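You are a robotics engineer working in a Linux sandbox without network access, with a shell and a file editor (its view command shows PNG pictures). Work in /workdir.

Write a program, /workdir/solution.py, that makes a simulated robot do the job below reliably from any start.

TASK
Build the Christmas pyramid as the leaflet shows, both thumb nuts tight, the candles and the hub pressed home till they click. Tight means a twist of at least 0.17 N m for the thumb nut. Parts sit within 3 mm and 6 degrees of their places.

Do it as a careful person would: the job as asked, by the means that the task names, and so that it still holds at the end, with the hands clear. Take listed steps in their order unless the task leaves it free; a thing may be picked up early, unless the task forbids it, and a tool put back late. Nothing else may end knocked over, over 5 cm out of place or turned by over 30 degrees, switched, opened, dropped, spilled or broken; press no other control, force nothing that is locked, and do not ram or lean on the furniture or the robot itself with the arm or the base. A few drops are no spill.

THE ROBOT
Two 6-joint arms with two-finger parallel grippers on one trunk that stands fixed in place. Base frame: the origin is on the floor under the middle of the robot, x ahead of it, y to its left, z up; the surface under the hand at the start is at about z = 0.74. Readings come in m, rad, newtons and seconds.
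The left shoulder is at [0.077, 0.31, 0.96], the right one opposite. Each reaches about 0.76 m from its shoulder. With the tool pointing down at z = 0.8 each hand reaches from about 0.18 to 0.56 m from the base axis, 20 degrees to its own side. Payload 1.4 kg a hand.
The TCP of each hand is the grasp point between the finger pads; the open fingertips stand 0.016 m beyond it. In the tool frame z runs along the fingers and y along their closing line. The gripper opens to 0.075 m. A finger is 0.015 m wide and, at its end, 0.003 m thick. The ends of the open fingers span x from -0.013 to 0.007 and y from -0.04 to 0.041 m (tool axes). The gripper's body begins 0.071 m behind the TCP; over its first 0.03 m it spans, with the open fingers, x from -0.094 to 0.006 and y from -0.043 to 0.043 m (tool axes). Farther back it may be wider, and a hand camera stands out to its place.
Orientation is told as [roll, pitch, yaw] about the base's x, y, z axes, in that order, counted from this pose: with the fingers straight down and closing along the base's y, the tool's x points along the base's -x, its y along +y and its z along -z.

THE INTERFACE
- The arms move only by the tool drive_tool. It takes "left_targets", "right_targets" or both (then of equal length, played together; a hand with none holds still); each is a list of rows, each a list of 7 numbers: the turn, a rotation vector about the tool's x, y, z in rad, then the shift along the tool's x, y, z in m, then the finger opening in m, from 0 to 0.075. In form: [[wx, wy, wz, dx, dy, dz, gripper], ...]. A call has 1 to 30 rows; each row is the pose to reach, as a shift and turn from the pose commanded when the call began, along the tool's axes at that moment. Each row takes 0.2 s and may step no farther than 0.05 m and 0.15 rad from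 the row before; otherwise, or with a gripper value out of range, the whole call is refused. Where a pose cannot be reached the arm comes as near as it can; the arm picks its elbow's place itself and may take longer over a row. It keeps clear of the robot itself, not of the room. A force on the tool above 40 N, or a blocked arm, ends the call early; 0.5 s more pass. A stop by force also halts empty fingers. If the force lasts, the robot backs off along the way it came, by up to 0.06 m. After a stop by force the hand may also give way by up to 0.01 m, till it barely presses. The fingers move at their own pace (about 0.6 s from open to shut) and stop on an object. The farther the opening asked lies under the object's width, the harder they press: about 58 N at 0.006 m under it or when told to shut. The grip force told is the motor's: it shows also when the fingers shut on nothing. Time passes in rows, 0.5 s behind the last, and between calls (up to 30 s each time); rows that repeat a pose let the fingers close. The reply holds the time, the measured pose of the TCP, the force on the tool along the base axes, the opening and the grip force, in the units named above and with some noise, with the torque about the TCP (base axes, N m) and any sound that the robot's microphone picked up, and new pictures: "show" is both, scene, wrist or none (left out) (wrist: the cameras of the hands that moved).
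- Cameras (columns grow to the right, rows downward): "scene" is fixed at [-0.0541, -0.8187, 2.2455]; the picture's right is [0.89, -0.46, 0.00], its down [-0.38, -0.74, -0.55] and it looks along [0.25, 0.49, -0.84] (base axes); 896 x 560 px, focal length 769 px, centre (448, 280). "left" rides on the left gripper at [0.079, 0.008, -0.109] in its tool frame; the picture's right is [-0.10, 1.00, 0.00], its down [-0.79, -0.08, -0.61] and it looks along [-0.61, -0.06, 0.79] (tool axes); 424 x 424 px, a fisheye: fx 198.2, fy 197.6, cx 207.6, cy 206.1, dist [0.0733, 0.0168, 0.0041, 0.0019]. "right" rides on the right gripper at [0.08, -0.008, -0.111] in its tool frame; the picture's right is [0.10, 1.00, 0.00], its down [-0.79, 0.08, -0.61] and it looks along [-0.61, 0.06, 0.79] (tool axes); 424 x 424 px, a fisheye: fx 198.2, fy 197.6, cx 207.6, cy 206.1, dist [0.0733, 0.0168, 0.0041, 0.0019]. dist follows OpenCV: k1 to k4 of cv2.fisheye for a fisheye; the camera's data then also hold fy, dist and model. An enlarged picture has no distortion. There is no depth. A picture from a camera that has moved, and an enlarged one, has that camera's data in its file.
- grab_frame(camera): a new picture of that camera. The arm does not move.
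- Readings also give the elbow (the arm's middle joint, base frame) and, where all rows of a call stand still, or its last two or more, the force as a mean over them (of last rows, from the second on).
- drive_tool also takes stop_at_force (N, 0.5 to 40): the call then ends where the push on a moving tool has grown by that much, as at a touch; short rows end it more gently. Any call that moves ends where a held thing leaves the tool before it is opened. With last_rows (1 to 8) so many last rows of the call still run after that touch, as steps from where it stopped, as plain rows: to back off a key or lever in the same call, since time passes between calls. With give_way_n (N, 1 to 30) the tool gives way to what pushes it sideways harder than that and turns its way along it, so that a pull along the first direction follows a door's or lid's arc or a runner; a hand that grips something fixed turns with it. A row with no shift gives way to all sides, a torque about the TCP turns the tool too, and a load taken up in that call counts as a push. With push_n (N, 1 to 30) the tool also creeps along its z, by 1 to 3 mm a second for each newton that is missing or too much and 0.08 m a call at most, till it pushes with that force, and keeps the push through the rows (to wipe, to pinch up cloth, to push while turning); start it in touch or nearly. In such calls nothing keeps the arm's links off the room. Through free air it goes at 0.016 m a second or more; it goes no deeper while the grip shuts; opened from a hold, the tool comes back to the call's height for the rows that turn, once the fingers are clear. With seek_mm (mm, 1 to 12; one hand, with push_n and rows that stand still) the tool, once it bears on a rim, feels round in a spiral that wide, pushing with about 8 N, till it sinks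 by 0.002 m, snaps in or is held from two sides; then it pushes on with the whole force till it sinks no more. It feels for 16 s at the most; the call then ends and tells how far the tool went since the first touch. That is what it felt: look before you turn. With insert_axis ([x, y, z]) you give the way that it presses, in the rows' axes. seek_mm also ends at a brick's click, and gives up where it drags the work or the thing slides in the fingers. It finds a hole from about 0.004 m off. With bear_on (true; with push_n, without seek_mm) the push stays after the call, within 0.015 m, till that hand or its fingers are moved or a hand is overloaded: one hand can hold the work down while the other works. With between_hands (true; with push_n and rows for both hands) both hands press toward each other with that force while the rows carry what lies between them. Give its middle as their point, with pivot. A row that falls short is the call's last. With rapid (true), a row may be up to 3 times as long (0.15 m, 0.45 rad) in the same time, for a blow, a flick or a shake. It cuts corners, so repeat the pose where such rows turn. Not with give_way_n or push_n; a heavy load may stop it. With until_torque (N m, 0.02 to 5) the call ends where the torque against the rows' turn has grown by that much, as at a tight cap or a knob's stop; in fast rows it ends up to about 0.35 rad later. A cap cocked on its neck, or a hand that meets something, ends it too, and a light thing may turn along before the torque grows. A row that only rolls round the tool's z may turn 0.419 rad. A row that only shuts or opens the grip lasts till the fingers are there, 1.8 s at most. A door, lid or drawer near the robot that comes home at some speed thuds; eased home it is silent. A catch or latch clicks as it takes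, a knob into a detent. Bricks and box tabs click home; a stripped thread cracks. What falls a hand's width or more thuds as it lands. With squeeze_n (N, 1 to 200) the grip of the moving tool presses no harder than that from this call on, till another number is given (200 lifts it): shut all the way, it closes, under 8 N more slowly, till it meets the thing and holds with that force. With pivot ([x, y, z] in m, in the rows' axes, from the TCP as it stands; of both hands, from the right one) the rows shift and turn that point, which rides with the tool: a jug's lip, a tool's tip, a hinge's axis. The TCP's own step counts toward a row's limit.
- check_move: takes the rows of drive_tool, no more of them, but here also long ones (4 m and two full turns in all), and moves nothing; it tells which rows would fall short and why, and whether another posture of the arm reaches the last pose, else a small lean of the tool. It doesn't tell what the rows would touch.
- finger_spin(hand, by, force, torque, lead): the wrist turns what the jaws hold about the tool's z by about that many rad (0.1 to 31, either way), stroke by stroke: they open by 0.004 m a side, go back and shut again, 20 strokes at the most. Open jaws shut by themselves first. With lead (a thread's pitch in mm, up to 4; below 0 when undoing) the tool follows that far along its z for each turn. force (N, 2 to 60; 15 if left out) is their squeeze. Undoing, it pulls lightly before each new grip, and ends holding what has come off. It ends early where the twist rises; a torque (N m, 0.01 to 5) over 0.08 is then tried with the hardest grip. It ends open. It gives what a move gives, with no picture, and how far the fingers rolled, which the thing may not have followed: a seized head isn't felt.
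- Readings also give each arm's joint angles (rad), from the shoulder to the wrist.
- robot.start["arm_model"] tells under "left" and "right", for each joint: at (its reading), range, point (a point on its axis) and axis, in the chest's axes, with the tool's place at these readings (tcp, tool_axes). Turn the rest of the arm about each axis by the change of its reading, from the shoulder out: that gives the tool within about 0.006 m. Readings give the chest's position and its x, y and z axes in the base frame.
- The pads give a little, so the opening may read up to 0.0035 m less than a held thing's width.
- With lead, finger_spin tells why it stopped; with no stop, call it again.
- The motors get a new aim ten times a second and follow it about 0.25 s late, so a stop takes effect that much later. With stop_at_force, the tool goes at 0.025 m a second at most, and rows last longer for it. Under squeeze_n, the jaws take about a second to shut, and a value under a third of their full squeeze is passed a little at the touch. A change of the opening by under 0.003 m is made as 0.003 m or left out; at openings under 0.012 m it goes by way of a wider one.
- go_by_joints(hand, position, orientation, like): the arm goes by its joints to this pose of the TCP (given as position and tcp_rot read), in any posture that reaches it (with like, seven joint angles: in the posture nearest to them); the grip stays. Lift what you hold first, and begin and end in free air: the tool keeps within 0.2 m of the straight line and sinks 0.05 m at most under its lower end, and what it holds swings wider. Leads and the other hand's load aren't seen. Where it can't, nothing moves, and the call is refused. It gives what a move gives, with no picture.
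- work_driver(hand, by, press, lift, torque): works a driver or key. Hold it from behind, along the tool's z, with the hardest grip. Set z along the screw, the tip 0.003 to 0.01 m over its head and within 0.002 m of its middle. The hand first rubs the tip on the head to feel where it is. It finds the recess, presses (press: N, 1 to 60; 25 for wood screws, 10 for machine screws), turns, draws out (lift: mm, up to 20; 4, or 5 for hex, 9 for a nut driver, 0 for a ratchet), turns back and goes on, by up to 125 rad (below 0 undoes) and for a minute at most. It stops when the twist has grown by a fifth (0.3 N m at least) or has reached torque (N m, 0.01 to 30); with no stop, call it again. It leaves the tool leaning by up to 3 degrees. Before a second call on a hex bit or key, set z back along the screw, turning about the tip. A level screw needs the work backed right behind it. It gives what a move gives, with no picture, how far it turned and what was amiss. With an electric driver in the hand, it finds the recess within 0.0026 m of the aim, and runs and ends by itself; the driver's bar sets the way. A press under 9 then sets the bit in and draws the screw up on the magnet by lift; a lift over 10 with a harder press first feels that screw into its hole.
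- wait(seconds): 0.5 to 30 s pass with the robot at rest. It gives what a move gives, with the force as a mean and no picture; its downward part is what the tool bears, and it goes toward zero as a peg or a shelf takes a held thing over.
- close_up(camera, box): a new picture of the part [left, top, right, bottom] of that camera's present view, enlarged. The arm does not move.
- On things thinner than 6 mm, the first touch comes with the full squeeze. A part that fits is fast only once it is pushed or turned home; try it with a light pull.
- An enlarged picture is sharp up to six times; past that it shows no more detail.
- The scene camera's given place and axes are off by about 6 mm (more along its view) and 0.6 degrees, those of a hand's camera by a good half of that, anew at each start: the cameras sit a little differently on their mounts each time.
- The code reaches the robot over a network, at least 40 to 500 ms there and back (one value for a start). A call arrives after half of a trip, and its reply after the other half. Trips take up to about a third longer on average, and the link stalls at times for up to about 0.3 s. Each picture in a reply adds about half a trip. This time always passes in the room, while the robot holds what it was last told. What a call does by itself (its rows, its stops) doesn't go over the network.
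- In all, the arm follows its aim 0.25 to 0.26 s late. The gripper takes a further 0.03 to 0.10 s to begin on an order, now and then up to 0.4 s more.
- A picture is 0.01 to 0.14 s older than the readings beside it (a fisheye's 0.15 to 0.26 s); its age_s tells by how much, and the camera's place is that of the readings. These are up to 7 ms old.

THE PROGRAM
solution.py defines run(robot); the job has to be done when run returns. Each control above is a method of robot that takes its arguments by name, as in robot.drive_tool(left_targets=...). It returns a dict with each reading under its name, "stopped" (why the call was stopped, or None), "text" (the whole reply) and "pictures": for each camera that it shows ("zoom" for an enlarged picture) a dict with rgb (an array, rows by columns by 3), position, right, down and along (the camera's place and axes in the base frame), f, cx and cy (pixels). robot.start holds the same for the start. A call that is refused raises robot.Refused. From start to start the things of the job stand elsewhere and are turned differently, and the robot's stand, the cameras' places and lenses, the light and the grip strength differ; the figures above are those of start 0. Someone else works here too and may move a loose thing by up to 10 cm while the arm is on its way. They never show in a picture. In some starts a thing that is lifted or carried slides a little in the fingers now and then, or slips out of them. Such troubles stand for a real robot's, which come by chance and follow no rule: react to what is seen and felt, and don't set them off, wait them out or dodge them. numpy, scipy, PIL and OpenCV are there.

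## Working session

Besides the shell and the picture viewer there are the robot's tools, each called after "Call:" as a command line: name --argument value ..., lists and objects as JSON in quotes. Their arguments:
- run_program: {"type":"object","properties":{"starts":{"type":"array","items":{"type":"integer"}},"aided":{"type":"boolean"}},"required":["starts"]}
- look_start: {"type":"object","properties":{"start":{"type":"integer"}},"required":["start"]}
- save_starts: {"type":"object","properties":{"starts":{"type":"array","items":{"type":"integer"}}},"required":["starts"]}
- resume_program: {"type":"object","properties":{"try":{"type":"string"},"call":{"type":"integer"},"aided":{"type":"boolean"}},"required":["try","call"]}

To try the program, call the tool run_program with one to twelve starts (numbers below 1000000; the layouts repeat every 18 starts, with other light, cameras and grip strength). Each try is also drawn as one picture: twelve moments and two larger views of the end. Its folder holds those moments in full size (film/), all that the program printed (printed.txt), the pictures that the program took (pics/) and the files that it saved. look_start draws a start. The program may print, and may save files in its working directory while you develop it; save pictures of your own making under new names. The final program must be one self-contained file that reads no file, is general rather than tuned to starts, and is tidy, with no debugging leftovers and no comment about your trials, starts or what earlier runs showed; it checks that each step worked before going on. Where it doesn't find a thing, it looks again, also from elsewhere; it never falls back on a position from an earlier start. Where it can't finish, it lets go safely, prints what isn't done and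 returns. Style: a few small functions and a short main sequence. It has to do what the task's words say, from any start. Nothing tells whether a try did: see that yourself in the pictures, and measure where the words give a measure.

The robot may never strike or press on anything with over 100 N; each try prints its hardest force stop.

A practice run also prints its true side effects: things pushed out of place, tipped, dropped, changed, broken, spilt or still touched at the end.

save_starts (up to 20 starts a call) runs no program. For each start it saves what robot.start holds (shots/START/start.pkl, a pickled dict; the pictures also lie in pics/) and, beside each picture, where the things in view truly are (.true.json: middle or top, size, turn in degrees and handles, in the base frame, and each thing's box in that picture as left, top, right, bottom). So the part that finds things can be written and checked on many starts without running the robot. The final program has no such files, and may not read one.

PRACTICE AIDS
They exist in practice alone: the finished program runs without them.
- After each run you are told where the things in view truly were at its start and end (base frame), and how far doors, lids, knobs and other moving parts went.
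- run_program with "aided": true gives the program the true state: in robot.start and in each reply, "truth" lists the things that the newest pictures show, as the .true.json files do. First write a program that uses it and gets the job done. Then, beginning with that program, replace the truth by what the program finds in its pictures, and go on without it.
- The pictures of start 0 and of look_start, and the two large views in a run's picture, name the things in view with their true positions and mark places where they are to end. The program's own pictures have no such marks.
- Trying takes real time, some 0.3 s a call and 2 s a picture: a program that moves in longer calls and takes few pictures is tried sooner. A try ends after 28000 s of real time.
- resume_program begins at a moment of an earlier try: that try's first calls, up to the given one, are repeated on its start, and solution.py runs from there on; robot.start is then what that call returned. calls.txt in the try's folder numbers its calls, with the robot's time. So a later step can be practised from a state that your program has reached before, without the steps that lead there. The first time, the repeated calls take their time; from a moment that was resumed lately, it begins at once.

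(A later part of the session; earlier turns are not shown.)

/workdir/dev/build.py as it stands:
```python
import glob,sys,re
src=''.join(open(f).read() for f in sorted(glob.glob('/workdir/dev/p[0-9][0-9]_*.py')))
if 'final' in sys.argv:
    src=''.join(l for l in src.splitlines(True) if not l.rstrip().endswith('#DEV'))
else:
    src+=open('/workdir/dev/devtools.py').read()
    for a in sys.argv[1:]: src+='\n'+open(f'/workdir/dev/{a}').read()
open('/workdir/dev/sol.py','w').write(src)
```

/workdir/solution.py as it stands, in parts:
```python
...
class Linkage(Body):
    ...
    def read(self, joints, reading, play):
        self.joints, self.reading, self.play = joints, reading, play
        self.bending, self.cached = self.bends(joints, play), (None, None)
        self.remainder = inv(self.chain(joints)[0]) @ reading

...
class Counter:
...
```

```bash
cd /workdir/dev; python3 build.py final && cp sol.py ../solution.py && cp sol.py final_042.py; wc -l ../solution.py; awk 'length>120' ../solution.py | wc -l; grep -n -i "dev_\|#DEV\|open(\|pickle\|truth" ../solution.py | head; python3 -m pyflakes ../solution.py 2>&1 | head; diff final_039.py final_042.py
```

```text
2128 ../solution.py
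0
python3.13: No module named pyflakes
566a567
>         self.unknown = (reach > 0.7)[ok, None]   # the room behind may have any colour
581c582,583
<         inside, outside = likeness(tone[:, :-4], self.inside[:, None]), likeness(tone[:, 4:], self.outside[:, None])
---
>         inside = likeness(tone[:, :-4], self.inside[:, None])
>         outside = np.maximum(likeness(tone[:, 4:], self.outside[:, None]), 0.7 * self.unknown)
1593c1595
<         self.depth, self.spindle, self.tries = depth * MM, spindle, 0
---
>         self.depth, self.spindle, self.tries, self.skip = depth * MM, spindle, 0, 0
1861c1863
<     cost, vane, grasp = min(options, key=first)
---
>     cost, vane, grasp = min(options, key=first, default=(np.inf, None, None))
1875,1876c1877,1878
< def turn_rotor(world, arm, step):
<     """Turns the rotor till a free socket faces an arm."""
---
> def turn_rotor(world, arm, step, point, tolerance):
>     """Turns the rotor till a free socket faces a point."""
1878c1880
<         facing = arm.linkage.shoulder - step.host.middle
---
>         facing = point - step.host.middle
1880c1882
<         if abs(angle) < radians(33):
---
>         if abs(angle) < tolerance:
1882c1884
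<         angle = np.sign(angle) * min(abs(angle) - radians(12), radians(60))
---
>         angle = np.sign(angle) * min(abs(angle) - tolerance / 3, radians(60))
1886a1889,1899
> def plan_vane(world, vane, step):
>     """Plans a vane's pick with a free socket facing the arm or, if blades are then in the way, facing the vane."""
>     arm = world.nearer_arm(vane)
>     turn_rotor(world, arm, step, arm.linkage.shoulder, radians(33))
>     inspect(world, vane)
>     with suppress(Trouble):
>         return plan_pick(world, vane, step)
>     turn_rotor(world, arm, step, vane.middle, radians(14))
>     return plan_pick(world, vane, step)
> 
> 
1992,1994c2005
<     if part.kind == 'vane':
<         turn_rotor(world, world.nearer_arm(part), step)
<     if part.kind in ('nut', 'vane'):
---
>     if part.kind == 'nut':
1996c2007
<     arm, grasp = plan_pick(world, part, step)
---
>     arm, grasp = plan_vane(world, part, step) if part.kind == 'vane' else plan_pick(world, part, step)
2008c2019
<     """Does the next piece of a step. After a setback another part comes first."""
---
>     """Does the next piece of a step. Right after a setback another part comes first."""
2019c2030,2032
<         add_part(world, step, loose[step.tries % len(loose)])
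---
>         step.skip += 1
>         add_part(world, step, loose[(step.skip - 1) % len(loose)])
>         step.skip = 0
2023c2036
<     """Level places on the table or a board, in easy reach and far from other things."""
---
>     """Level places in easy reach and far from other things; a vane's blade hardly shows on a board."""
2031c2044
<     return spots[np.argsort(cost)[:8]]
---
>     return spots[np.argsort(cost + 0.06 * (arm.held.kind == 'vane') * (spots[:, 2] > TABLE))[:8]]
```

```bash
cd /workdir; python3 - <<'E'
import ast,re,collections
src=open('solution.py').read()
t=ast.parse(src)
names=collections.Counter(re.findall(r'[A-Za-z_]\w*',src))
for n in ast.walk(t):
    if isinstance(n,(ast.FunctionDef,ast.ClassDef)) and names[n.name]<2: print('unused',n.name)
    if isinstance(n,(ast.Import,ast.ImportFrom)):
        for a in n.names:
            if names[(a.asname or a.name).split('.')[0]]<2: print('imp',a.name)
for n in t.body:
    if isinstance(n,ast.Assign):
        for x in ast.walk(n.targets[0]):
            if isinstance(x,ast.Name) and names[x.id]<2: print('const',x.id)
import solution
print('ok')
E
sed -n 1,40p solution.py; sed -n 1995,2128p solution.py
```

```text
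ok
"""Builds the Christmas pyramid with two arms and their hand cameras.

Every part has a small solid model. Its edges are matched to the pictures in one
Kalman filter, which also learns how far the soft arms are from their readings.
"""
import os
os.environ.setdefault('OPENBLAS_NUM_THREADS', '1')
from contextlib import contextmanager, suppress
from functools import cache, cached_property
from itertools import islice, product
import cv2
import numpy as np
from numpy import cos, pi, radians, sin
from numpy.linalg import inv, norm
from scipy.linalg import block_diag
from scipy.spatial import ConvexHull, cKDTree
from scipy.spatial.transform import Rotation

cv2.setNumThreads(1)
MM = 1e-3
X, Y, Z = np.eye(3)
TABLE = 0.74
BOARD_TOP = TABLE + 16 * MM
RANDOM = np.random.default_rng(0)


class Trouble(Exception):
    """A step did not work."""


# ---------------------------------------------------------------- poses

def first(option):
    return option[0]


def unit(v):
    v = np.asarray(v, float)
    return v / np.maximum(norm(v, axis=-1, keepdims=True), 1e-12)

            Step(world, 'candle', base, [at(x, 0, 18.5) for x in (62, -62)], 10.2),
            Step(world, 'column', base, [at(0, y, 58.6) for y in (62, -62)], 108.4),
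            Step(world, 'bar', base, [at(0, 0, 106.6) @ turn(Z * pi / 2)], 22.4, spindle=turntable),
            Step(world, 'nut', base, [at(0, y, 117.6) for y in (62, -62)], 6.4),
            Step(world, 'hub', turntable, [at(0, 0, 122)], 12),
            Step(world, 'vane', hub, [spin @ at(19, 0, 17.6) for spin in SPINS[::4]], 11)]


def add_part(world, step, part):
    """Takes a loose part to a free seat, from hand to hand if it lies the wrong way."""
    if part.kind == 'nut':
        inspect(world, part)
    arm, grasp = plan_vane(world, part, step) if part.kind == 'vane' else plan_pick(world, part, step)
    pick(world, arm, part, grasp, step)
    for _ in range(5):
        cost, goal = put_cost(Room(world, arm), step, as_held(arm))
        if cost < np.inf:
            return put(world, arm, step, goal)
        hand_over(world, arm, step)
        arm = arm.twin
    raise Trouble(f'no grasp brings the {part.kind} to its place')


def advance(world, step):
    """Does the next piece of a step. Right after a setback another part comes first."""
    slack = [part for part in step.parts if part.fitted and not part.fast and part.kind == 'nut']
    loose = sorted([part for part in step.parts if part.known and not part.fitted], key=lambda part: (
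        part.kind == 'vane' and part.pose[2, 2] > 0, norm(part.middle - world.base.middle)))
    if not world.base.known or not slack + loose:
        raise Trouble(f'a {step.kind if world.base.known else "base"} is not found')
    if step.kind == 'base':
        bring_base(world, step)
    elif slack:
        screw_on(world, slack[0])
    else:
        step.skip += 1
        add_part(world, step, loose[(step.skip - 1) % len(loose)])
        step.skip = 0


def free_spots(world, arm):
    """Level places in easy reach and far from other things; a vane's blade hardly shows on a board."""
    spots = np.mgrid[0.25:0.6:0.02, -0.56:0.57:0.02, 0:1].reshape(3, -1).T
    spots[:, 2] = world.floor(spots)
    uneven = np.any([world.floor(spots + 0.045 * way) != spots[:, 2] for way in BALL], axis=0)
    things = np.vstack([part.cloud[:, :2] for part in world.known() if part is not arm.held and part.kind != 'board'])
    room = np.minimum(cKDTree(things).query(spots[:, :2])[0], world.inside(spots) - 0.03).clip(None, 0.08)
    reach = norm((spots - arm.linkage.shoulder)[:, :2], axis=1)
    cost = uneven + 0.2 * np.abs(reach - 0.36) + 0.3 * np.maximum(np.abs(spots[:, 1]), 0.34) - room
    return spots[np.argsort(cost + 0.06 * (arm.held.kind == 'vane') * (spots[:, 2] > TABLE))[:8]]


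def set_down(world, arm):
    """Lays the held part on a free spot: upright if the arm can, else with its top towards the robot."""
    part, room, spots = arm.held, Room(world, arm), free_spots(world, arm)
    for attitude, limit in (inv(part.local), 1), (arm.pose, 0.1), (arm.pose, 1), (frame(DOWN), 1):
        cloud = apply(attitude @ part.local, part.shape.cloud)
        foot = shift(-np.r_[cloud[:, :2].mean(0), cloud[:, 2].min() - MM])
        poses = np.array([shift(spot) @ spin @ foot @ attitude for spot in spots for spin in SPINS])
        poses = poses[(poses @ part.local)[:, :2, 2] @ unit((spots[0] - arm.linkage.shoulder)[:2]) <= limit]
        k = easiest(room, poses, arm.grasp.ajar, arm.grasp.clear, 0.04)[1]
        if k is not None:
            travel(world, arm, raised(poses[k], 0.04))
            arm.slide(poses[k], pace=6 * MM, free=False)
            return let_go(arm)
    raise Trouble(f'there is no place to lay the {part.kind} down')


def find_in_hand(world, arm):
    """Looks how far the held part has slid down between the fingers."""
    def lower(drop):
        part.local = inv(arm.pose) @ raised(part.pose, -drop)
        part.unsettle(0.7)

    def match(drop):
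        with world.belief.on_trial():
            lower(drop)
            return Fit(world, part, view).share - 2 * drop

    part, view = arm.held, arm.shoot()
    lower(max(np.arange(0, 0.07, 0.005), key=match))
    world.see(view, [part])


def clear_hands(world, step):
    """Frees both hands, lays down what they still hold and parks them."""
    for arm in world.arms:
        if arm.held and arm.held.fast:
            leave(world, arm, step)
        if arm.held and not pinches(arm):
            arm.held.forget()
            arm.held = None
        if arm.grasp and not arm.held:
            let_go(arm)
    for arm in world.arms:
        if arm.held:
            find_in_hand(world, arm)
            lift(arm, step)
            set_down(world, arm)
    for arm in sorted(world.arms, key=lambda arm: -arm.pose[2, 3]):
        park(world, arm)


def review(world, steps, step):
    """Frees the hands, looks all round and tells whether everything is done."""
    clear_hands(world, step)
    take_stock(world, step)
    for each in steps[1:]:
        for part in each.parts:
            if part.known and not part.fitted:
                each.judge(part)
    return all(each.done for each in steps)


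def run(robot):
    world = World(robot)
    steps = leaflet_steps(world)
    step = steps[0]
    while step.tries < 7 + len(step.parts):
        try:
            if review(world, steps, step):
                break
            for step in steps:
                while not step.done:
                    advance(world, step)
        except Exception as trouble:
            print(f'Setback: {trouble}.')
            for arm in world.arms:
                arm.mishaps += [arm.pose] * bool(arm.grasp)
        step.tries += 1
    with suppress(Trouble, robot.Refused):
        clear_hands(world, step)
    undone = [step.kind for step in steps if not step.done]
    print('Not done: ' + ', '.join(undone) if undone else 'The pyramid is built.')
```

Call:
run_program --starts '[180,181,182,183,184,185,186,187,188,189,190,191]'

```text
start 180: the program ran to its end; ended at 1496 s after 879 calls; force stops 0; side effects: none; picture: runs/042_start180/film.png
truly, at the start (base frame, m): pyramid base middle [0.41, 0.026, 0.802], turned -72.0 degrees; turntable middle [0.487, 0.307, 0.813], turned -88.0 degrees; column middle [0.452, 0.201, 0.789], turned -88.0 degrees; column middle [0.518, 0.203, 0.789], turned -88.0 degrees; cross bar middle [0.34, 0.38, 0.757], turned 150.0 degrees; vane middle [0.312, -0.223, 0.762], turned -84.0 degrees; vane middle [0.323, -0.325, 0.762], turned -84.0 degrees; vane middle [0.38, -0.216, 0.762], turned -84.0 degrees; vane middle [0.39, -0.318, 0.762], turned -84.0 degrees; vane middle [0.474, -0.17, 0.762], turned -99.0 degrees; vane middle [0.458, -0.311, 0.762], turned -84.0 degrees; thumb nut middle [0.54, -0.233, 0.768], turned -49.0 degrees; battery candle middle [0.378, 0.299, 0.776], turned -88.0 degrees; thumb nut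 middle [0.62, -0.136, 0.752], turned 39.0 degrees; battery candle middle [0.38, 0.219, 0.776], turned -88.0 degrees; vane hub middle [0.528, -0.309, 0.781], turned -84.0 degrees
truly, at the end (base frame, m): pyramid base middle [0.362, -0.015, 0.802], turned -107.0 degrees; turntable middle [0.361, -0.015, 0.825], turned 10.0 degrees; column middle [0.38, 0.045, 0.799], turned -131.0 degrees; column middle [0.344, -0.074, 0.799], turned -168.0 degrees; cross bar middle [0.362, -0.015, 0.847], turned 73.0 degrees; vane middle [0.382, 0.042, 0.903], turned 70.0 degrees; vane middle [0.302, -0.025, 0.903], turned -170.0 degrees; vane middle [0.323, 0.032, 0.903], turned 130.0 degrees; vane middle [0.4, -0.061, 0.903], turned -50.0 degrees; vane middle [0.421, -0.004, 0.903], turned 10.0 degrees; vane middle [0.341, -0.072, 0.903], turned -110.0 degrees; thumb nut middle [0.38, 0.045, 0.864], turned 116.0 degrees; battery candle middle [0.421, -0.033, 0.791], turned -144.0 degrees; thumb nut middle [0.343, -0.074, 0.864], turned -176.0 degrees; battery candle middle [0.302, 0.004, 0.791], turned 109.0 degrees; vane hub middle [0.361, -0.015, 0.905], turned 130.0 degrees
The pyramid is built.

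start 181: the program ran to its end; ended at 1698 s after 918 calls; force stops 0; side effects: none; picture: runs/042_start181/film.png
truly, at the start (base frame, m): pyramid base middle [0.529, 0.034, 0.802], turned -25.0 degrees; turntable middle [0.551, 0.395, 0.806], turned -36.0 degrees; column middle [0.513, 0.199, 0.789], turned -91.0 degrees; column middle [0.579, 0.198, 0.789], turned -91.0 degrees; cross bar middle [0.355, 0.276, 0.761], turned -68.0 degrees; vane middle [0.349, -0.17, 0.762], turned -90.0 degrees; vane middle [0.607, -0.171, 0.75], turned 81.0 degrees; vane middle [0.417, -0.17, 0.762], turned -90.0 degrees; vane middle [0.417, -0.272, 0.762], turned -90.0 degrees; vane middle [0.476, -0.133, 0.762], turned -76.0 degrees; vane middle [0.485, -0.272, 0.762], turned -90.0 degrees; thumb nut middle [0.353, -0.261, 0.768], turned -106.0 degrees; battery candle middle [0.443, 0.3, 0.776], turned -91.0 degrees; thumb nut middle [0.547, -0.172, 0.768], turned -2.0 degrees; battery candle middle [0.441, 0.22, 0.776], turned -91.0 degrees; vane hub middle [0.583, -0.309, 0.781], turned -121.0 degrees
truly, at the end (base frame, m): pyramid base middle [0.355, 0.012, 0.802], turned -105.0 degrees; turntable middle [0.355, 0.012, 0.825], turned 26.0 degrees; column middle [0.371, 0.072, 0.799], turned -140.0 degrees; column middle [0.338, -0.048, 0.799], turned -127.0 degrees; cross bar middle [0.355, 0.013, 0.847], turned -105.0 degrees; vane middle [0.396, -0.032, 0.903], turned -47.0 degrees; vane middle [0.373, 0.07, 0.903], turned 73.0 degrees; vane middle [0.414, 0.026, 0.903], turned 13.0 degrees; vane middle [0.337, -0.045, 0.903], turned -107.0 degrees; thumb nut middle [0.338, -0.047, 0.864], turned 135.0 degrees; battery candle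 middle [0.415, -0.004, 0.791], turned -143.0 degrees; thumb nut middle [0.371, 0.072, 0.864], turned -176.0 degrees; battery candle middle [0.295, 0.029, 0.791], turned 120.0 degrees; vane hub middle [0.355, 0.012, 0.905], turned 73.0 degrees; parts board middle [0.472, 0.26, 0.748], turned -91.0 degrees; parts board middle [0.454, -0.22, 0.748], turned -90.0 degrees
The pyramid is built.

start 182: the program ran to its end; ended at 1397 s after 898 calls; force stops 0; side effects: none; picture: runs/042_start182/film.png
truly, at the start (base frame, m): pyramid base middle [0.442, 0.043, 0.802], turned 10.0 degrees; turntable middle [0.467, 0.394, 0.807], turned 151.0 degrees; column middle [0.497, 0.2, 0.789], turned -90.0 degrees; column middle [0.563, 0.2, 0.789], turned -90.0 degrees; cross bar middle [0.331, 0.296, 0.761], turned 73.0 degrees; vane middle [0.318, -0.081, 0.751], turned -167.0 degrees; vane middle [0.349, -0.272, 0.762], turned -90.0 degrees; vane middle [0.417, -0.17, 0.762], turned -90.0 degrees; vane middle [0.417, -0.272, 0.762], turned -90.0 degrees; vane middle [0.485, -0.17, 0.762], turned -90.0 degrees; vane middle [0.485, -0.272, 0.762], turned -90.0 degrees; thumb nut middle [0.584, -0.035, 0.753], turned -2.0 degrees; battery candle middle [0.425, 0.3, 0.776], turned -90.0 degrees; thumb nut middle [0.591, -0.209, 0.768], turned -73.0 degrees; battery candle middle [0.425, 0.22, 0.776], turned -90.0 degrees; vane hub middle [0.613, -0.308, 0.775], turned 115.0 degrees
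truly, at the end (base frame, m): pyramid base middle [0.362, 0.03, 0.802], turned 71.0 degrees; turntable middle [0.362, 0.03, 0.825], turned -154.0 degrees; column middle [0.382, 0.088, 0.799], turned -129.0 degrees; column middle [0.341, -0.028, 0.799], turned -127.0 degrees; cross bar middle [0.361, 0.03, 0.847], turned -109.0 degrees; vane middle [0.421, 0.042, 0.903], turned 11.0 degrees; vane middle [0.402, -0.016, 0.903], turned -49.0 degrees; vane middle [0.322, 0.076, 0.903], turned 131.0 degrees; vane middle [0.342, -0.027, 0.903], turned -109.0 degrees; vane middle [0.381, 0.087, 0.903], turned 71.0 degrees; vane middle [0.302, 0.019, 0.903], turned -169.0 degrees; thumb nut middle [0.342, -0.029, 0.864], turned 146.0 degrees; battery candle middle [0.421, 0.009, 0.791], turned -40.0 degrees; thumb nut middle [0.383, 0.088, 0.864], turned 115.0 degrees; battery candle middle [0.304, 0.05, 0.791], turned 128.0 degrees; vane hub middle [0.362, 0.03, 0.905], turned 71.0 degrees
The pyramid is built.

start 183: the program ran to its end; ended at 1525 s after 906 calls; force stops 0; side effects: none; picture: runs/042_start183/film.png
truly, at the start (base frame, m): pyramid base middle [0.418, 0.012, 0.802], turned -91.0 degrees; turntable middle [0.535, 0.305, 0.813], turned -90.0 degrees; column middle [0.497, 0.2, 0.789], turned -90.0 degrees; column middle [0.563, 0.2, 0.789], turned -90.0 degrees; cross bar middle [0.331, 0.363, 0.761], turned -76.0 degrees; vane middle [0.338, -0.137, 0.762], turned -112.0 degrees; vane middle [0.334, -0.273, 0.762], turned -96.0 degrees; vane middle [0.412, -0.178, 0.762], turned -96.0 degrees; vane middle [0.402, -0.28, 0.762], turned -96.0 degrees; vane middle [0.48, -0.185, 0.762], turned -96.0 degrees; vane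 middle [0.47, -0.287, 0.762], turned -96.0 degrees; thumb nut middle [0.541, -0.148, 0.768], turned -141.0 degrees; battery candle middle [0.425, 0.3, 0.776], turned -90.0 degrees; thumb nut middle [0.586, -0.209, 0.768], turned -104.0 degrees; battery candle middle [0.425, 0.22, 0.776], turned -90.0 degrees; vane hub middle [0.573, -0.314, 0.781], turned -110.0 degrees
truly, at the end (base frame, m): pyramid base middle [0.351, 0.037, 0.802], turned -108.0 degrees; turntable middle [0.35, 0.036, 0.825], turned 116.0 degrees; column middle [0.369, 0.095, 0.799], turned -112.0 degrees; column middle [0.333, -0.023, 0.799], turned -127.0 degrees; cross bar middle [0.35, 0.037, 0.847], turned -107.0 degrees; vane middle [0.301, 0.072, 0.903], turned 143.0 degrees; vane middle [0.399, 0.001, 0.903], turned -37.0 degrees; vane middle [0.357, 0.096, 0.903], turned 84.0 degrees; vane middle [0.343, -0.024, 0.903], turned -96.0 degrees; vane middle [0.406, 0.061, 0.903], turned 23.0 degrees; vane middle [0.295, 0.012, 0.903], turned -157.0 degrees; thumb nut middle [0.332, -0.023, 0.864], turned 12.0 degrees; battery candle middle [0.41, 0.018, 0.791], turned -144.0 degrees; thumb nut middle [0.369, 0.096, 0.864], turned 83.0 degrees; battery candle middle [0.291, 0.055, 0.791], turned 135.0 degrees; vane hub middle [0.35, 0.036, 0.905], turned -157.0 degrees
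The pyramid is built.

start 184: the program ran to its end; ended at 1309 s after 883 calls; force stops 0; side effects: none; picture: runs/042_start184/film.png
truly, at the start (base frame, m): pyramid base middle [0.51, 0.023, 0.802], turned 84.0 degrees; turntable middle [0.495, 0.391, 0.807], turned -122.0 degrees; column middle [0.502, 0.198, 0.789], turned -86.0 degrees; column middle [0.568, 0.202, 0.789], turned -86.0 degrees; cross bar middle [0.335, 0.379, 0.745], turned 5.0 degrees; vane middle [0.332, -0.137, 0.762], turned -22.0 degrees; vane middle [0.35, -0.264, 0.762], turned -88.0 degrees; vane middle [0.415, -0.16, 0.762], turned -88.0 degrees; vane middle [0.418, -0.262, 0.762], turned -88.0 degrees; vane middle [0.483, -0.158, 0.762], turned -88.0 degrees; vane middle [0.485, -0.26, 0.762], turned -88.0 degrees; thumb nut middle [0.577, -0.169, 0.768], turned -175.0 degrees; battery candle middle [0.424, 0.293, 0.776], turned -86.0 degrees; thumb nut middle [0.534, -0.18, 0.768], turned 26.0 degrees; battery candle middle [0.429, 0.213, 0.776], turned -86.0 degrees; vane hub middle [0.582, -0.264, 0.781], turned -23.0 degrees
truly, at the end (base frame, m): pyramid base middle [0.348, 0.045, 0.802], turned 73.0 degrees; turntable middle [0.348, 0.045, 0.825], turned -113.0 degrees; column middle [0.366, 0.104, 0.799], turned -126.0 degrees; column middle [0.33, -0.014, 0.799], turned -143.0 degrees; cross bar middle [0.348, 0.046, 0.847], turned -107.0 degrees; vane middle [0.384, -0.003, 0.903], turned -53.0 degrees; vane middle [0.372, 0.101, 0.903], turned 67.0 degrees; vane middle [0.408, 0.052, 0.903], turned 7.0 degrees; vane middle [0.288, 0.038, 0.903], turned -173.0 degrees; vane middle [0.312, 0.093, 0.903], turned 127.0 degrees;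 vane middle [0.324, -0.011, 0.903], turned -113.0 degrees; thumb nut middle [0.367, 0.104, 0.864], turned 6.0 degrees; battery candle middle [0.408, 0.027, 0.791], turned -23.0 degrees; thumb nut middle [0.33, -0.014, 0.864], turned -171.0 degrees; battery candle middle [0.289, 0.063, 0.791], turned 129.0 degrees; vane hub middle [0.348, 0.045, 0.905], turned -173.0 degrees
The pyramid is built.

start 185: the program ran to its end; ended at 1716 s after 915 calls; force stops 0; side effects: none; picture: runs/042_start185/film.png
truly, at the start (base frame, m): pyramid base middle [0.458, 0.014, 0.802], turned 159.0 degrees; turntable middle [0.531, 0.308, 0.813], turned -83.0 degrees; column middle [0.506, 0.199, 0.789], turned -83.0 degrees; column middle [0.571, 0.207, 0.789], turned -83.0 degrees; cross bar middle [0.333, 0.246, 0.761], turned 65.0 degrees; vane middle [0.356, -0.187, 0.762], turned -97.0 degrees; vane middle [0.344, -0.289, 0.762], turned -97.0 degrees; vane middle [0.423, -0.195, 0.762], turned -97.0 degrees; vane middle [0.411, -0.297, 0.762], turned -97.0 degrees; vane middle [0.491, -0.203, 0.762], turned -97.0 degrees; vane middle [0.479, -0.304, 0.762], turned -97.0 degrees; thumb nut middle [0.588, -0.216, 0.768], turned 27.0 degrees; battery candle middle [0.423, 0.29, 0.776], turned -83.0 degrees; thumb nut middle [0.533, -0.251, 0.768], turned -77.0 degrees; battery candle middle [0.432, 0.211, 0.776], turned -83.0 degrees; vane hub middle [0.604, -0.326, 0.775], turned 32.0 degrees
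truly, at the end (base frame, m): pyramid base middle [0.365, -0.003, 0.802], turned -105.0 degrees; turntable middle [0.365, -0.003, 0.825], turned -36.0 degrees; column middle [0.381, 0.057, 0.799], turned -130.0 degrees; column middle [0.349, -0.063, 0.799], turned -140.0 degrees; cross bar middle [0.365, -0.002, 0.847], turned -105.0 degrees; vane middle [0.401, -0.051, 0.903], turned -53.0 degrees; vane middle [0.328, 0.045, 0.903], turned 127.0 degrees; vane middle [0.425, 0.004, 0.903], turned 7.0 degrees; vane middle [0.305, -0.011, 0.903], turned -173.0 degrees; vane middle [0.388, 0.053, 0.903], turned 67.0 degrees; vane middle [0.341, -0.059, 0.903], turned -113.0 degrees; thumb nut middle [0.381, 0.057, 0.864], turned -137.0 degrees; battery candle middle [0.425, -0.019, 0.791], turned -135.0 degrees; thumb nut middle [0.349, -0.063, 0.864], turned 88.0 degrees; battery candle middle [0.305, 0.013, 0.791], turned 128.0 degrees; vane hub middle [0.365, -0.003, 0.905], turned -113.0 degrees
The pyramid is built.

start 186: the program ran to its end; ended at 1711 s after 1171 calls; force stops 0; side effects: none; picture: runs/042_start186/film.png
truly, at the start (base frame, m): pyramid base middle [0.452, 0.12, 0.802], turned 150.0 degrees; turntable middle [0.573, 0.395, 0.813], turned -90.0 degrees; column middle [0.536, 0.29, 0.789], turned -90.0 degrees; column middle [0.602, 0.291, 0.789], turned -90.0 degrees; cross bar middle [0.391, 0.458, 0.76], turned 68.0 degrees; vane middle [0.397, -0.075, 0.762], turned -94.0 degrees; vane middle [0.39, -0.177, 0.762], turned -94.0 degrees; vane middle [0.465, -0.08, 0.762], turned -94.0 degrees; vane middle [0.458, -0.182, 0.762], turned -94.0 degrees; vane middle [0.533, -0.085, 0.762], turned -94.0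 degrees; vane middle [0.525, -0.186, 0.762], turned -94.0 degrees; thumb nut middle [0.632, 0.004, 0.752], turned -37.0 degrees; battery candle middle [0.463, 0.39, 0.776], turned -90.0 degrees; thumb nut middle [0.672, -0.142, 0.752], turned 54.0 degrees; battery candle middle [0.464, 0.31, 0.776], turned -90.0 degrees; vane hub middle [0.652, -0.193, 0.775], turned -165.0 degrees
truly, at the end (base frame, m): pyramid base middle [0.406, 0.072, 0.802], turned 83.0 degrees; turntable middle [0.406, 0.072, 0.825], turned -142.0 degrees; column middle [0.414, 0.133, 0.799], turned -123.0 degrees; column middle [0.399, 0.011, 0.799], turned -149.0 degrees; cross bar middle [0.405, 0.073, 0.847], turned -97.0 degrees; vane middle [0.397, -0.075, 0.762], turned -94.0 degrees; vane middle [0.39, -0.177, 0.762], turned -94.0 degrees; vane middle [0.465, -0.08, 0.762], turned -94.0 degrees; vane middle [0.458, -0.182, 0.762], turned -94.0 degrees; vane middle [0.533, -0.085, 0.762], turned -94.0 degrees; vane middle [0.525, -0.186, 0.762], turned -94.0 degrees; thumb nut middle [0.398, 0.01, 0.864], turned -59.0 degrees; battery candle middle [0.468, 0.064, 0.791], turned -141.0 degrees; thumb nut middle [0.723, -0.094, 0.753], turned 42.0 degrees; battery candle middle [0.345, 0.08, 0.791], turned 107.0 degrees; vane hub middle [0.655, -0.204, 0.774], turned -173.0 degrees
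Setback: the base is not seen where it should be.
Setback: the nut is not seen where it should be.
Setback: the nut is not in the fingers.
Setback: no hand can take the nut where it lies.
Setback: no hand can take the nut where it lies.
Setback: no hand can take the nut where it lies.
Setback: no hand can take the nut where it lies.
Setback: no hand can take the nut where it lies.
Setback: no hand can take the nut where it lies.
Setback: no hand can take the nut where it lies.
Not done: nut, hub, vane

start 187: the program ran to its end; ended at 1450 s after 929 calls; force stops 0; side effects: none; picture: runs/042_start187/film.png
truly, at the start (base frame, m): pyramid base middle [0.49, 0.033, 0.802], turned 96.0 degrees; turntable middle [0.59, 0.304, 0.813], turned -88.0 degrees; column middle [0.555, 0.198, 0.789], turned -88.0 degrees; column middle [0.621, 0.2, 0.789], turned -88.0 degrees; cross bar middle [0.408, 0.253, 0.761], turned -88.0 degrees; vane middle [0.379, -0.15, 0.762], turned -83.0 degrees; vane middle [0.368, -0.28, 0.754], turned -17.0 degrees; vane middle [0.467, -0.17, 0.762], turned -90.0 degrees; vane middle [0.467, -0.272, 0.762], turned -90.0 degrees; vane middle [0.535, -0.17, 0.762], turned -90.0 degrees; vane middle [0.535, -0.272, 0.762], turned -90.0 degrees; thumb nut middle [0.602, -0.051, 0.752], turned 180.0 degrees; battery candle middle [0.48, 0.295, 0.776], turned -88.0 degrees; thumb nut middle [0.565, -0.381, 0.753], turned 118.0 degrees; battery candle middle [0.483, 0.215, 0.776], turned -88.0 degrees; vane hub middle [0.641, -0.197, 0.781], turned -28.0 degrees
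truly, at the end (base frame, m): pyramid base middle [0.395, 0.012, 0.802], turned 74.0 degrees; turntable middle [0.395, 0.012, 0.825], turned 17.0 degrees; column middle [0.412, 0.071, 0.799], turned -110.0 degrees; column middle [0.378, -0.048, 0.799], turned -100.0 degrees; cross bar middle [0.395, 0.012, 0.847], turned 74.0 degrees; vane middle [0.455, 0.013, 0.903], turned 2.0 degrees; vane middle [0.427, -0.04, 0.903], turned -58.0 degrees; vane middle [0.424, 0.065, 0.903], turned 62.0 degrees; vane middle [0.334, 0.01, 0.903], turned -178.0 degrees; vane middle [0.363, 0.063, 0.903], turned 122.0 degrees; vane middle [0.366, -0.042, 0.903], turned -118.0 degrees; thumb nut middle [0.413, 0.071, 0.864], turned 86.0 degrees; battery candle middle [0.455, -0.006, 0.791], turned -139.0 degrees; thumb nut middle [0.378, -0.048, 0.864], turned 129.0 degrees; battery candle middle [0.336, 0.029, 0.791], turned 30.0 degrees; vane hub middle [0.395, 0.012, 0.905], turned -118.0 degrees
The pyramid is built.

start 188: the program ran to its end; ended at 1688 s after 902 calls; force stops 0; side effects: none; picture: runs/042_start188/film.png
truly, at the start (base frame, m): pyramid base middle [0.415, 0.01, 0.802], turned 126.0 degrees; turntable middle [0.565, 0.392, 0.807], turned 79.0 degrees; column middle [0.497, 0.2, 0.789], turned -90.0 degrees; column middle [0.563, 0.2, 0.789], turned -90.0 degrees; cross bar middle [0.344, 0.323, 0.761], turned -105.0 degrees; vane middle [0.31, -0.167, 0.754], turned 10.0 degrees; vane middle [0.337, -0.289, 0.762], turned -92.0 degrees; vane middle [0.409, -0.19, 0.762], turned -92.0 degrees; vane middle [0.405, -0.292, 0.762], turned -92.0 degrees; vane middle [0.477, -0.193, 0.762], turned -92.0 degrees; vane middle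 [0.473, -0.295, 0.762], turned -92.0 degrees; thumb nut middle [0.542, -0.143, 0.768], turned 49.0 degrees; battery candle middle [0.425, 0.3, 0.776], turned -90.0 degrees; thumb nut middle [0.546, -0.245, 0.768], turned -90.0 degrees; battery candle middle [0.425, 0.22, 0.776], turned -90.0 degrees; vane hub middle [0.56, -0.311, 0.781], turned -23.0 degrees
truly, at the end (base frame, m): pyramid base middle [0.374, 0.001, 0.802], turned 72.0 degrees; turntable middle [0.373, 0.001, 0.825], turned 151.0 degrees; column middle [0.393, 0.06, 0.799], turned -113.0 degrees; column middle [0.355, -0.058, 0.799], turned -118.0 degrees; cross bar middle [0.374, 0.002, 0.847], turned 73.0 degrees; vane middle [0.405, -0.05, 0.903], turned -58.0 degrees; vane middle [0.402, 0.054, 0.903], turned 62.0 degrees; vane middle [0.434, 0.003, 0.903], turned 2.0 degrees; vane middle [0.313, 0.0, 0.903], turned -178.0 degrees; vane middle [0.342, 0.053, 0.903], turned 122.0 degrees; vane middle [0.344, -0.052, 0.903], turned -119.0 degrees; thumb nut middle [0.392, 0.06, 0.864], turned -152.0 degrees; battery candle middle [0.433, -0.017, 0.791], turned -138.0 degrees; thumb nut middle [0.355, -0.058, 0.864], turned 85.0 degrees; battery candle middle [0.314, 0.02, 0.791], turned 110.0 degrees; vane hub middle [0.373, 0.001, 0.905], turned -178.0 degrees
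The pyramid is built.

start 189: the program ran to its end; ended at 1654 s after 898 calls; force stops 0; side effects: none; picture: runs/042_start189/film.png
truly, at the start (base frame, m): pyramid base middle [0.478, 0.098, 0.802], turned 94.0 degrees; turntable middle [0.535, 0.355, 0.813], turned -90.0 degrees; column middle [0.497, 0.25, 0.789], turned -90.0 degrees; column middle [0.563, 0.25, 0.789], turned -90.0 degrees; cross bar middle [0.367, 0.43, 0.758], turned 73.0 degrees; vane middle [0.349, -0.116, 0.762], turned -91.0 degrees; vane middle [0.329, -0.305, 0.751], turned 14.0 degrees; vane middle [0.417, -0.117, 0.762], turned -91.0 degrees; vane middle [0.415, -0.219, 0.762], turned -91.0 degrees; vane middle [0.485, -0.119, 0.762], turned -91.0 degrees; vane middle [0.483, -0.221, 0.762], turned -91.0 degrees; thumb nut middle [0.577, -0.116, 0.768], turned 141.0 degrees; battery candle middle [0.425, 0.35, 0.776], turned -90.0 degrees; thumb nut middle [0.558, -0.157, 0.768], turned -91.0 degrees; battery candle middle [0.425, 0.27, 0.776], turned -90.0 degrees; vane hub middle [0.553, -0.228, 0.781], turned -91.0 degrees
truly, at the end (base frame, m): pyramid base middle [0.354, 0.034, 0.802], turned 72.0 degrees; turntable middle [0.354, 0.034, 0.825], turned 30.0 degrees; column middle [0.374, 0.093, 0.799], turned -143.0 degrees; column middle [0.335, -0.025, 0.799], turned -144.0 degrees; cross bar middle [0.353, 0.034, 0.847], turned -108.0 degrees; vane middle [0.369, 0.093, 0.903], turned 75.0 degrees; vane middle [0.339, -0.024, 0.903], turned -105.0 degrees; vane middle [0.311, 0.077, 0.903], turned 135.0 degrees; vane middle [0.397, -0.008, 0.903], turned -45.0 degrees; vane middle [0.412, 0.05, 0.903], turned 15.0 degrees; vane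 middle [0.295, 0.018, 0.903], turned -165.0 degrees; thumb nut middle [0.335, -0.025, 0.864], turned -60.0 degrees; battery candle middle [0.413, 0.015, 0.791], turned -157.0 degrees; thumb nut middle [0.374, 0.093, 0.864], turned 88.0 degrees; battery candle middle [0.295, 0.054, 0.791], turned 138.0 degrees; vane hub middle [0.354, 0.034, 0.905], turned 135.0 degrees
The pyramid is built.

start 190: the program ran to its end; ended at 1639 s after 918 calls; force stops 0; side effects: none; picture: runs/042_start190/film.png
truly, at the start (base frame, m): pyramid base middle [0.403, 0.033, 0.802], turned -3.0 degrees; turntable middle [0.531, 0.305, 0.813], turned -92.0 degrees; column middle [0.49, 0.201, 0.789], turned -92.0 degrees; column middle [0.556, 0.199, 0.789], turned -92.0 degrees; cross bar middle [0.332, 0.231, 0.761], turned -108.0 degrees; vane middle [0.355, -0.153, 0.762], turned -90.0 degrees; vane middle [0.364, -0.274, 0.762], turned -89.0 degrees; vane middle [0.43, -0.171, 0.762], turned -89.0 degrees; vane middle [0.432, -0.273, 0.762], turned -89.0 degrees; vane middle [0.498, -0.169, 0.762], turned -89.0 degrees; vane middle [0.5, -0.271, 0.762], turned -89.0 degrees; thumb nut middle [0.587, -0.117, 0.768], turned -67.0 degrees; battery candle middle [0.421, 0.302, 0.776], turned -92.0 degrees; thumb nut middle [0.596, -0.169, 0.768], turned -53.0 degrees; battery candle middle [0.419, 0.222, 0.776], turned -92.0 degrees; vane hub middle [0.574, -0.313, 0.781], turned -144.0 degrees
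truly, at the end (base frame, m): pyramid base middle [0.355, 0.029, 0.802], turned -109.0 degrees; turntable middle [0.354, 0.029, 0.825], turned 22.0 degrees; column middle [0.375, 0.087, 0.799], turned -132.0 degrees; column middle [0.334, -0.029, 0.799], turned -160.0 degrees; cross bar middle [0.354, 0.03, 0.847], turned 71.0 degrees; vane middle [0.41, 0.052, 0.903], turned 22.0 degrees; vane middle [0.402, -0.008, 0.903], turned -38.0 degrees; vane middle [0.307, 0.066, 0.903], turned 142.0 degrees; vane middle [0.346, -0.031, 0.903], turned -98.0 degrees; vane middle [0.363, 0.089, 0.903], turned 82.0 degrees; vane middle [0.298, 0.006, 0.903], turned -158.0 degrees; thumb nut middle [0.334, -0.03, 0.864], turned 86.0 degrees; battery candle middle [0.413, 0.008, 0.791], turned -140.0 degrees; thumb nut middle [0.375, 0.087, 0.864], turned 124.0 degrees; battery candle middle [0.296, 0.049, 0.791], turned 131.0 degrees; vane hub middle [0.354, 0.029, 0.905], turned 82.0 degrees
The pyramid is built.

start 191: the program ran to its end; ended at 1113 s after 888 calls; force stops 0; side effects: none; picture: runs/042_start191/film.png
truly, at the start (base frame, m): pyramid base middle [0.52, -0.014, 0.802], turned 86.0 degrees; turntable middle [0.469, 0.341, 0.808], turned -84.0 degrees; column middle [0.497, 0.15, 0.789], turned -90.0 degrees; column middle [0.563, 0.15, 0.789], turned -90.0 degrees; cross bar middle [0.386, 0.193, 0.761], turned -87.0 degrees; vane middle [0.372, -0.217, 0.762], turned -96.0 degrees; vane middle [0.333, -0.336, 0.762], turned -36.0 degrees; vane middle [0.44, -0.224, 0.762], turned -96.0 degrees; vane middle [0.429, -0.325, 0.762], turned -96.0 degrees; vane middle [0.507, -0.231, 0.762], turned -96.0 degrees; vane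 middle [0.497, -0.332, 0.762], turned -96.0 degrees; thumb nut middle [0.581, -0.153, 0.753], turned 171.0 degrees; battery candle middle [0.425, 0.25, 0.776], turned -90.0 degrees; thumb nut middle [0.563, -0.286, 0.768], turned 20.0 degrees; battery candle middle [0.425, 0.17, 0.776], turned -90.0 degrees; vane hub middle [0.586, -0.357, 0.781], turned 38.0 degrees
truly, at the end (base frame, m): pyramid base middle [0.404, -0.047, 0.802], turned 174.0 degrees; turntable middle [0.403, -0.047, 0.825], turned 116.0 degrees; column middle [0.342, -0.04, 0.799], turned -29.0 degrees; column middle [0.465, -0.053, 0.799], turned -13.0 degrees; cross bar middle [0.404, -0.046, 0.847], turned -6.0 degrees; vane middle [0.372, -0.217, 0.762], turned -96.0 degrees; vane middle [0.333, -0.336, 0.762], turned -36.0 degrees; vane middle [0.44, -0.224, 0.762], turned -96.0 degrees; vane middle [0.429, -0.325, 0.762], turned -96.0 degrees; vane middle [0.507, -0.231, 0.762], turned -96.0 degrees; vane middle [0.497, -0.332, 0.762], turned -96.0 degrees; thumb nut middle [0.342, -0.04, 0.87], turned -89.0 degrees; battery candle middle [0.41, 0.015, 0.791], turned -16.0 degrees; thumb nut middle [0.563, -0.286, 0.768], turned 20.0 degrees; battery candle middle [0.397, -0.109, 0.791], turned -72.0 degrees; vane hub middle [0.586, -0.357, 0.781], turned 38.0 degrees
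Setback: the nut is not seen in its seat.
Setback: the pyramid cannot be steadied.
Setback: the pyramid cannot be steadied.
Setback: the pyramid cannot be steadied.
Setback: the pyramid cannot be steadied.
Setback: the pyramid cannot be steadied.
Setback: the pyramid cannot be steadied.
Setback: the pyramid cannot be steadied.
Setback: the pyramid cannot be steadied.
Not done: nut, hub, vane
```

```bash
cd /workdir
python3 /tmp/setb.py 042_start186; python3 /tmp/setb.py 042_start191; ls runs/042_start191 runs/042_start191/pics | head -30; ls runs/042_start191/pics | wc -l; cat /tmp/setb.py; cat /tmp/endviews.py
```

```text
042_start186 585 [(3, 8), (84, 148), (189, 399), (263, 706), (309, 782), (355, 857), (401, 933), (447, 1008), (493, 1085), (539, 1160)]
042_start191 501 [(3, 8), (149, 382), (193, 453), (237, 524), (281, 594), (325, 664), (369, 733), (413, 804), (457, 873)]
runs/042_start191:
calls.txt
film
film.png
pics
printed.txt
solution.py

runs/042_start191/pics:
000_left.json
000_left.png
000_right.json
000_right.png
000_scene.json
000_scene.png
008_left.json
008_left.png
009_zoom.json
009_zoom.png
012_left.json
012_left.png
013_zoom.json
013_zoom.png
017_right.json
017_right.png
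018_zoom.json
018_zoom.png
021_right.json
021_right.png
022_zoom.json
1002
import sys,glob,os
import numpy as np, cv2
def num(f): return int(os.path.basename(f).split('_')[0])
run=sys.argv[1]
files=sorted(glob.glob(f'/workdir/runs/{run}/pics/*.png'),key=num)
kinds=[os.path.basename(f).split('_')[1][0] for f in files]
s=''.join(kinds)
import re
# a stock-taking begins with the finger views: lzlzrzrz
print(run,len(files),[(m.start(),num(files[m.start()])) for m in re.finditer('lzlzrzrz',s)])
import sys,glob,json,os,re
import numpy as np, cv2
# for each run: of the last 36 pictures, the zooms that show the pyramid's middle most centrally
def num(f): return int(os.path.basename(f).split('_')[0])
rows=[]
for spec in sys.argv[2:]:
    run,x,y=spec.split(',');p=np.array([float(x),float(y),0.86])
    files=sorted(glob.glob(f'/workdir/runs/{run}/pics/*.png'),key=num)[-36:]
    c=[]
    for f in files:
        j=json.load(open(f[:-3]+'json'))
        if 'zoom' not in f: continue
        d=p-np.array(j['position']);z=d@j['along']
        if z<=0: continue
        im=cv2.imread(f);u=j['cx']+j['f']*(d@j['right'])/z;v=j['cy']+j['f']*(d@j['down'])/z
        c.append((np.hypot(u-im.shape[1]/2,v-im.shape[0]/2)/im.shape[0],f,j['position'][1]>float(y)))
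    c.sort()
    pick=[k for k in c if k[2]][:2]+[k for k in c if not k[2]][:2]
    ims=[cv2.resize(cv2.imread(k[1]),(400,400),interpolation=cv2.INTER_AREA) for k in pick]
    ims+= [ims[0]*0]*(4-len(ims))
    r=np.hstack(ims);cv2.putText(r,run,(5,20),0,0.6,(0,0,255),2);rows.append(r)
cv2.imwrite(sys.argv[1],np.vstack(rows))
```

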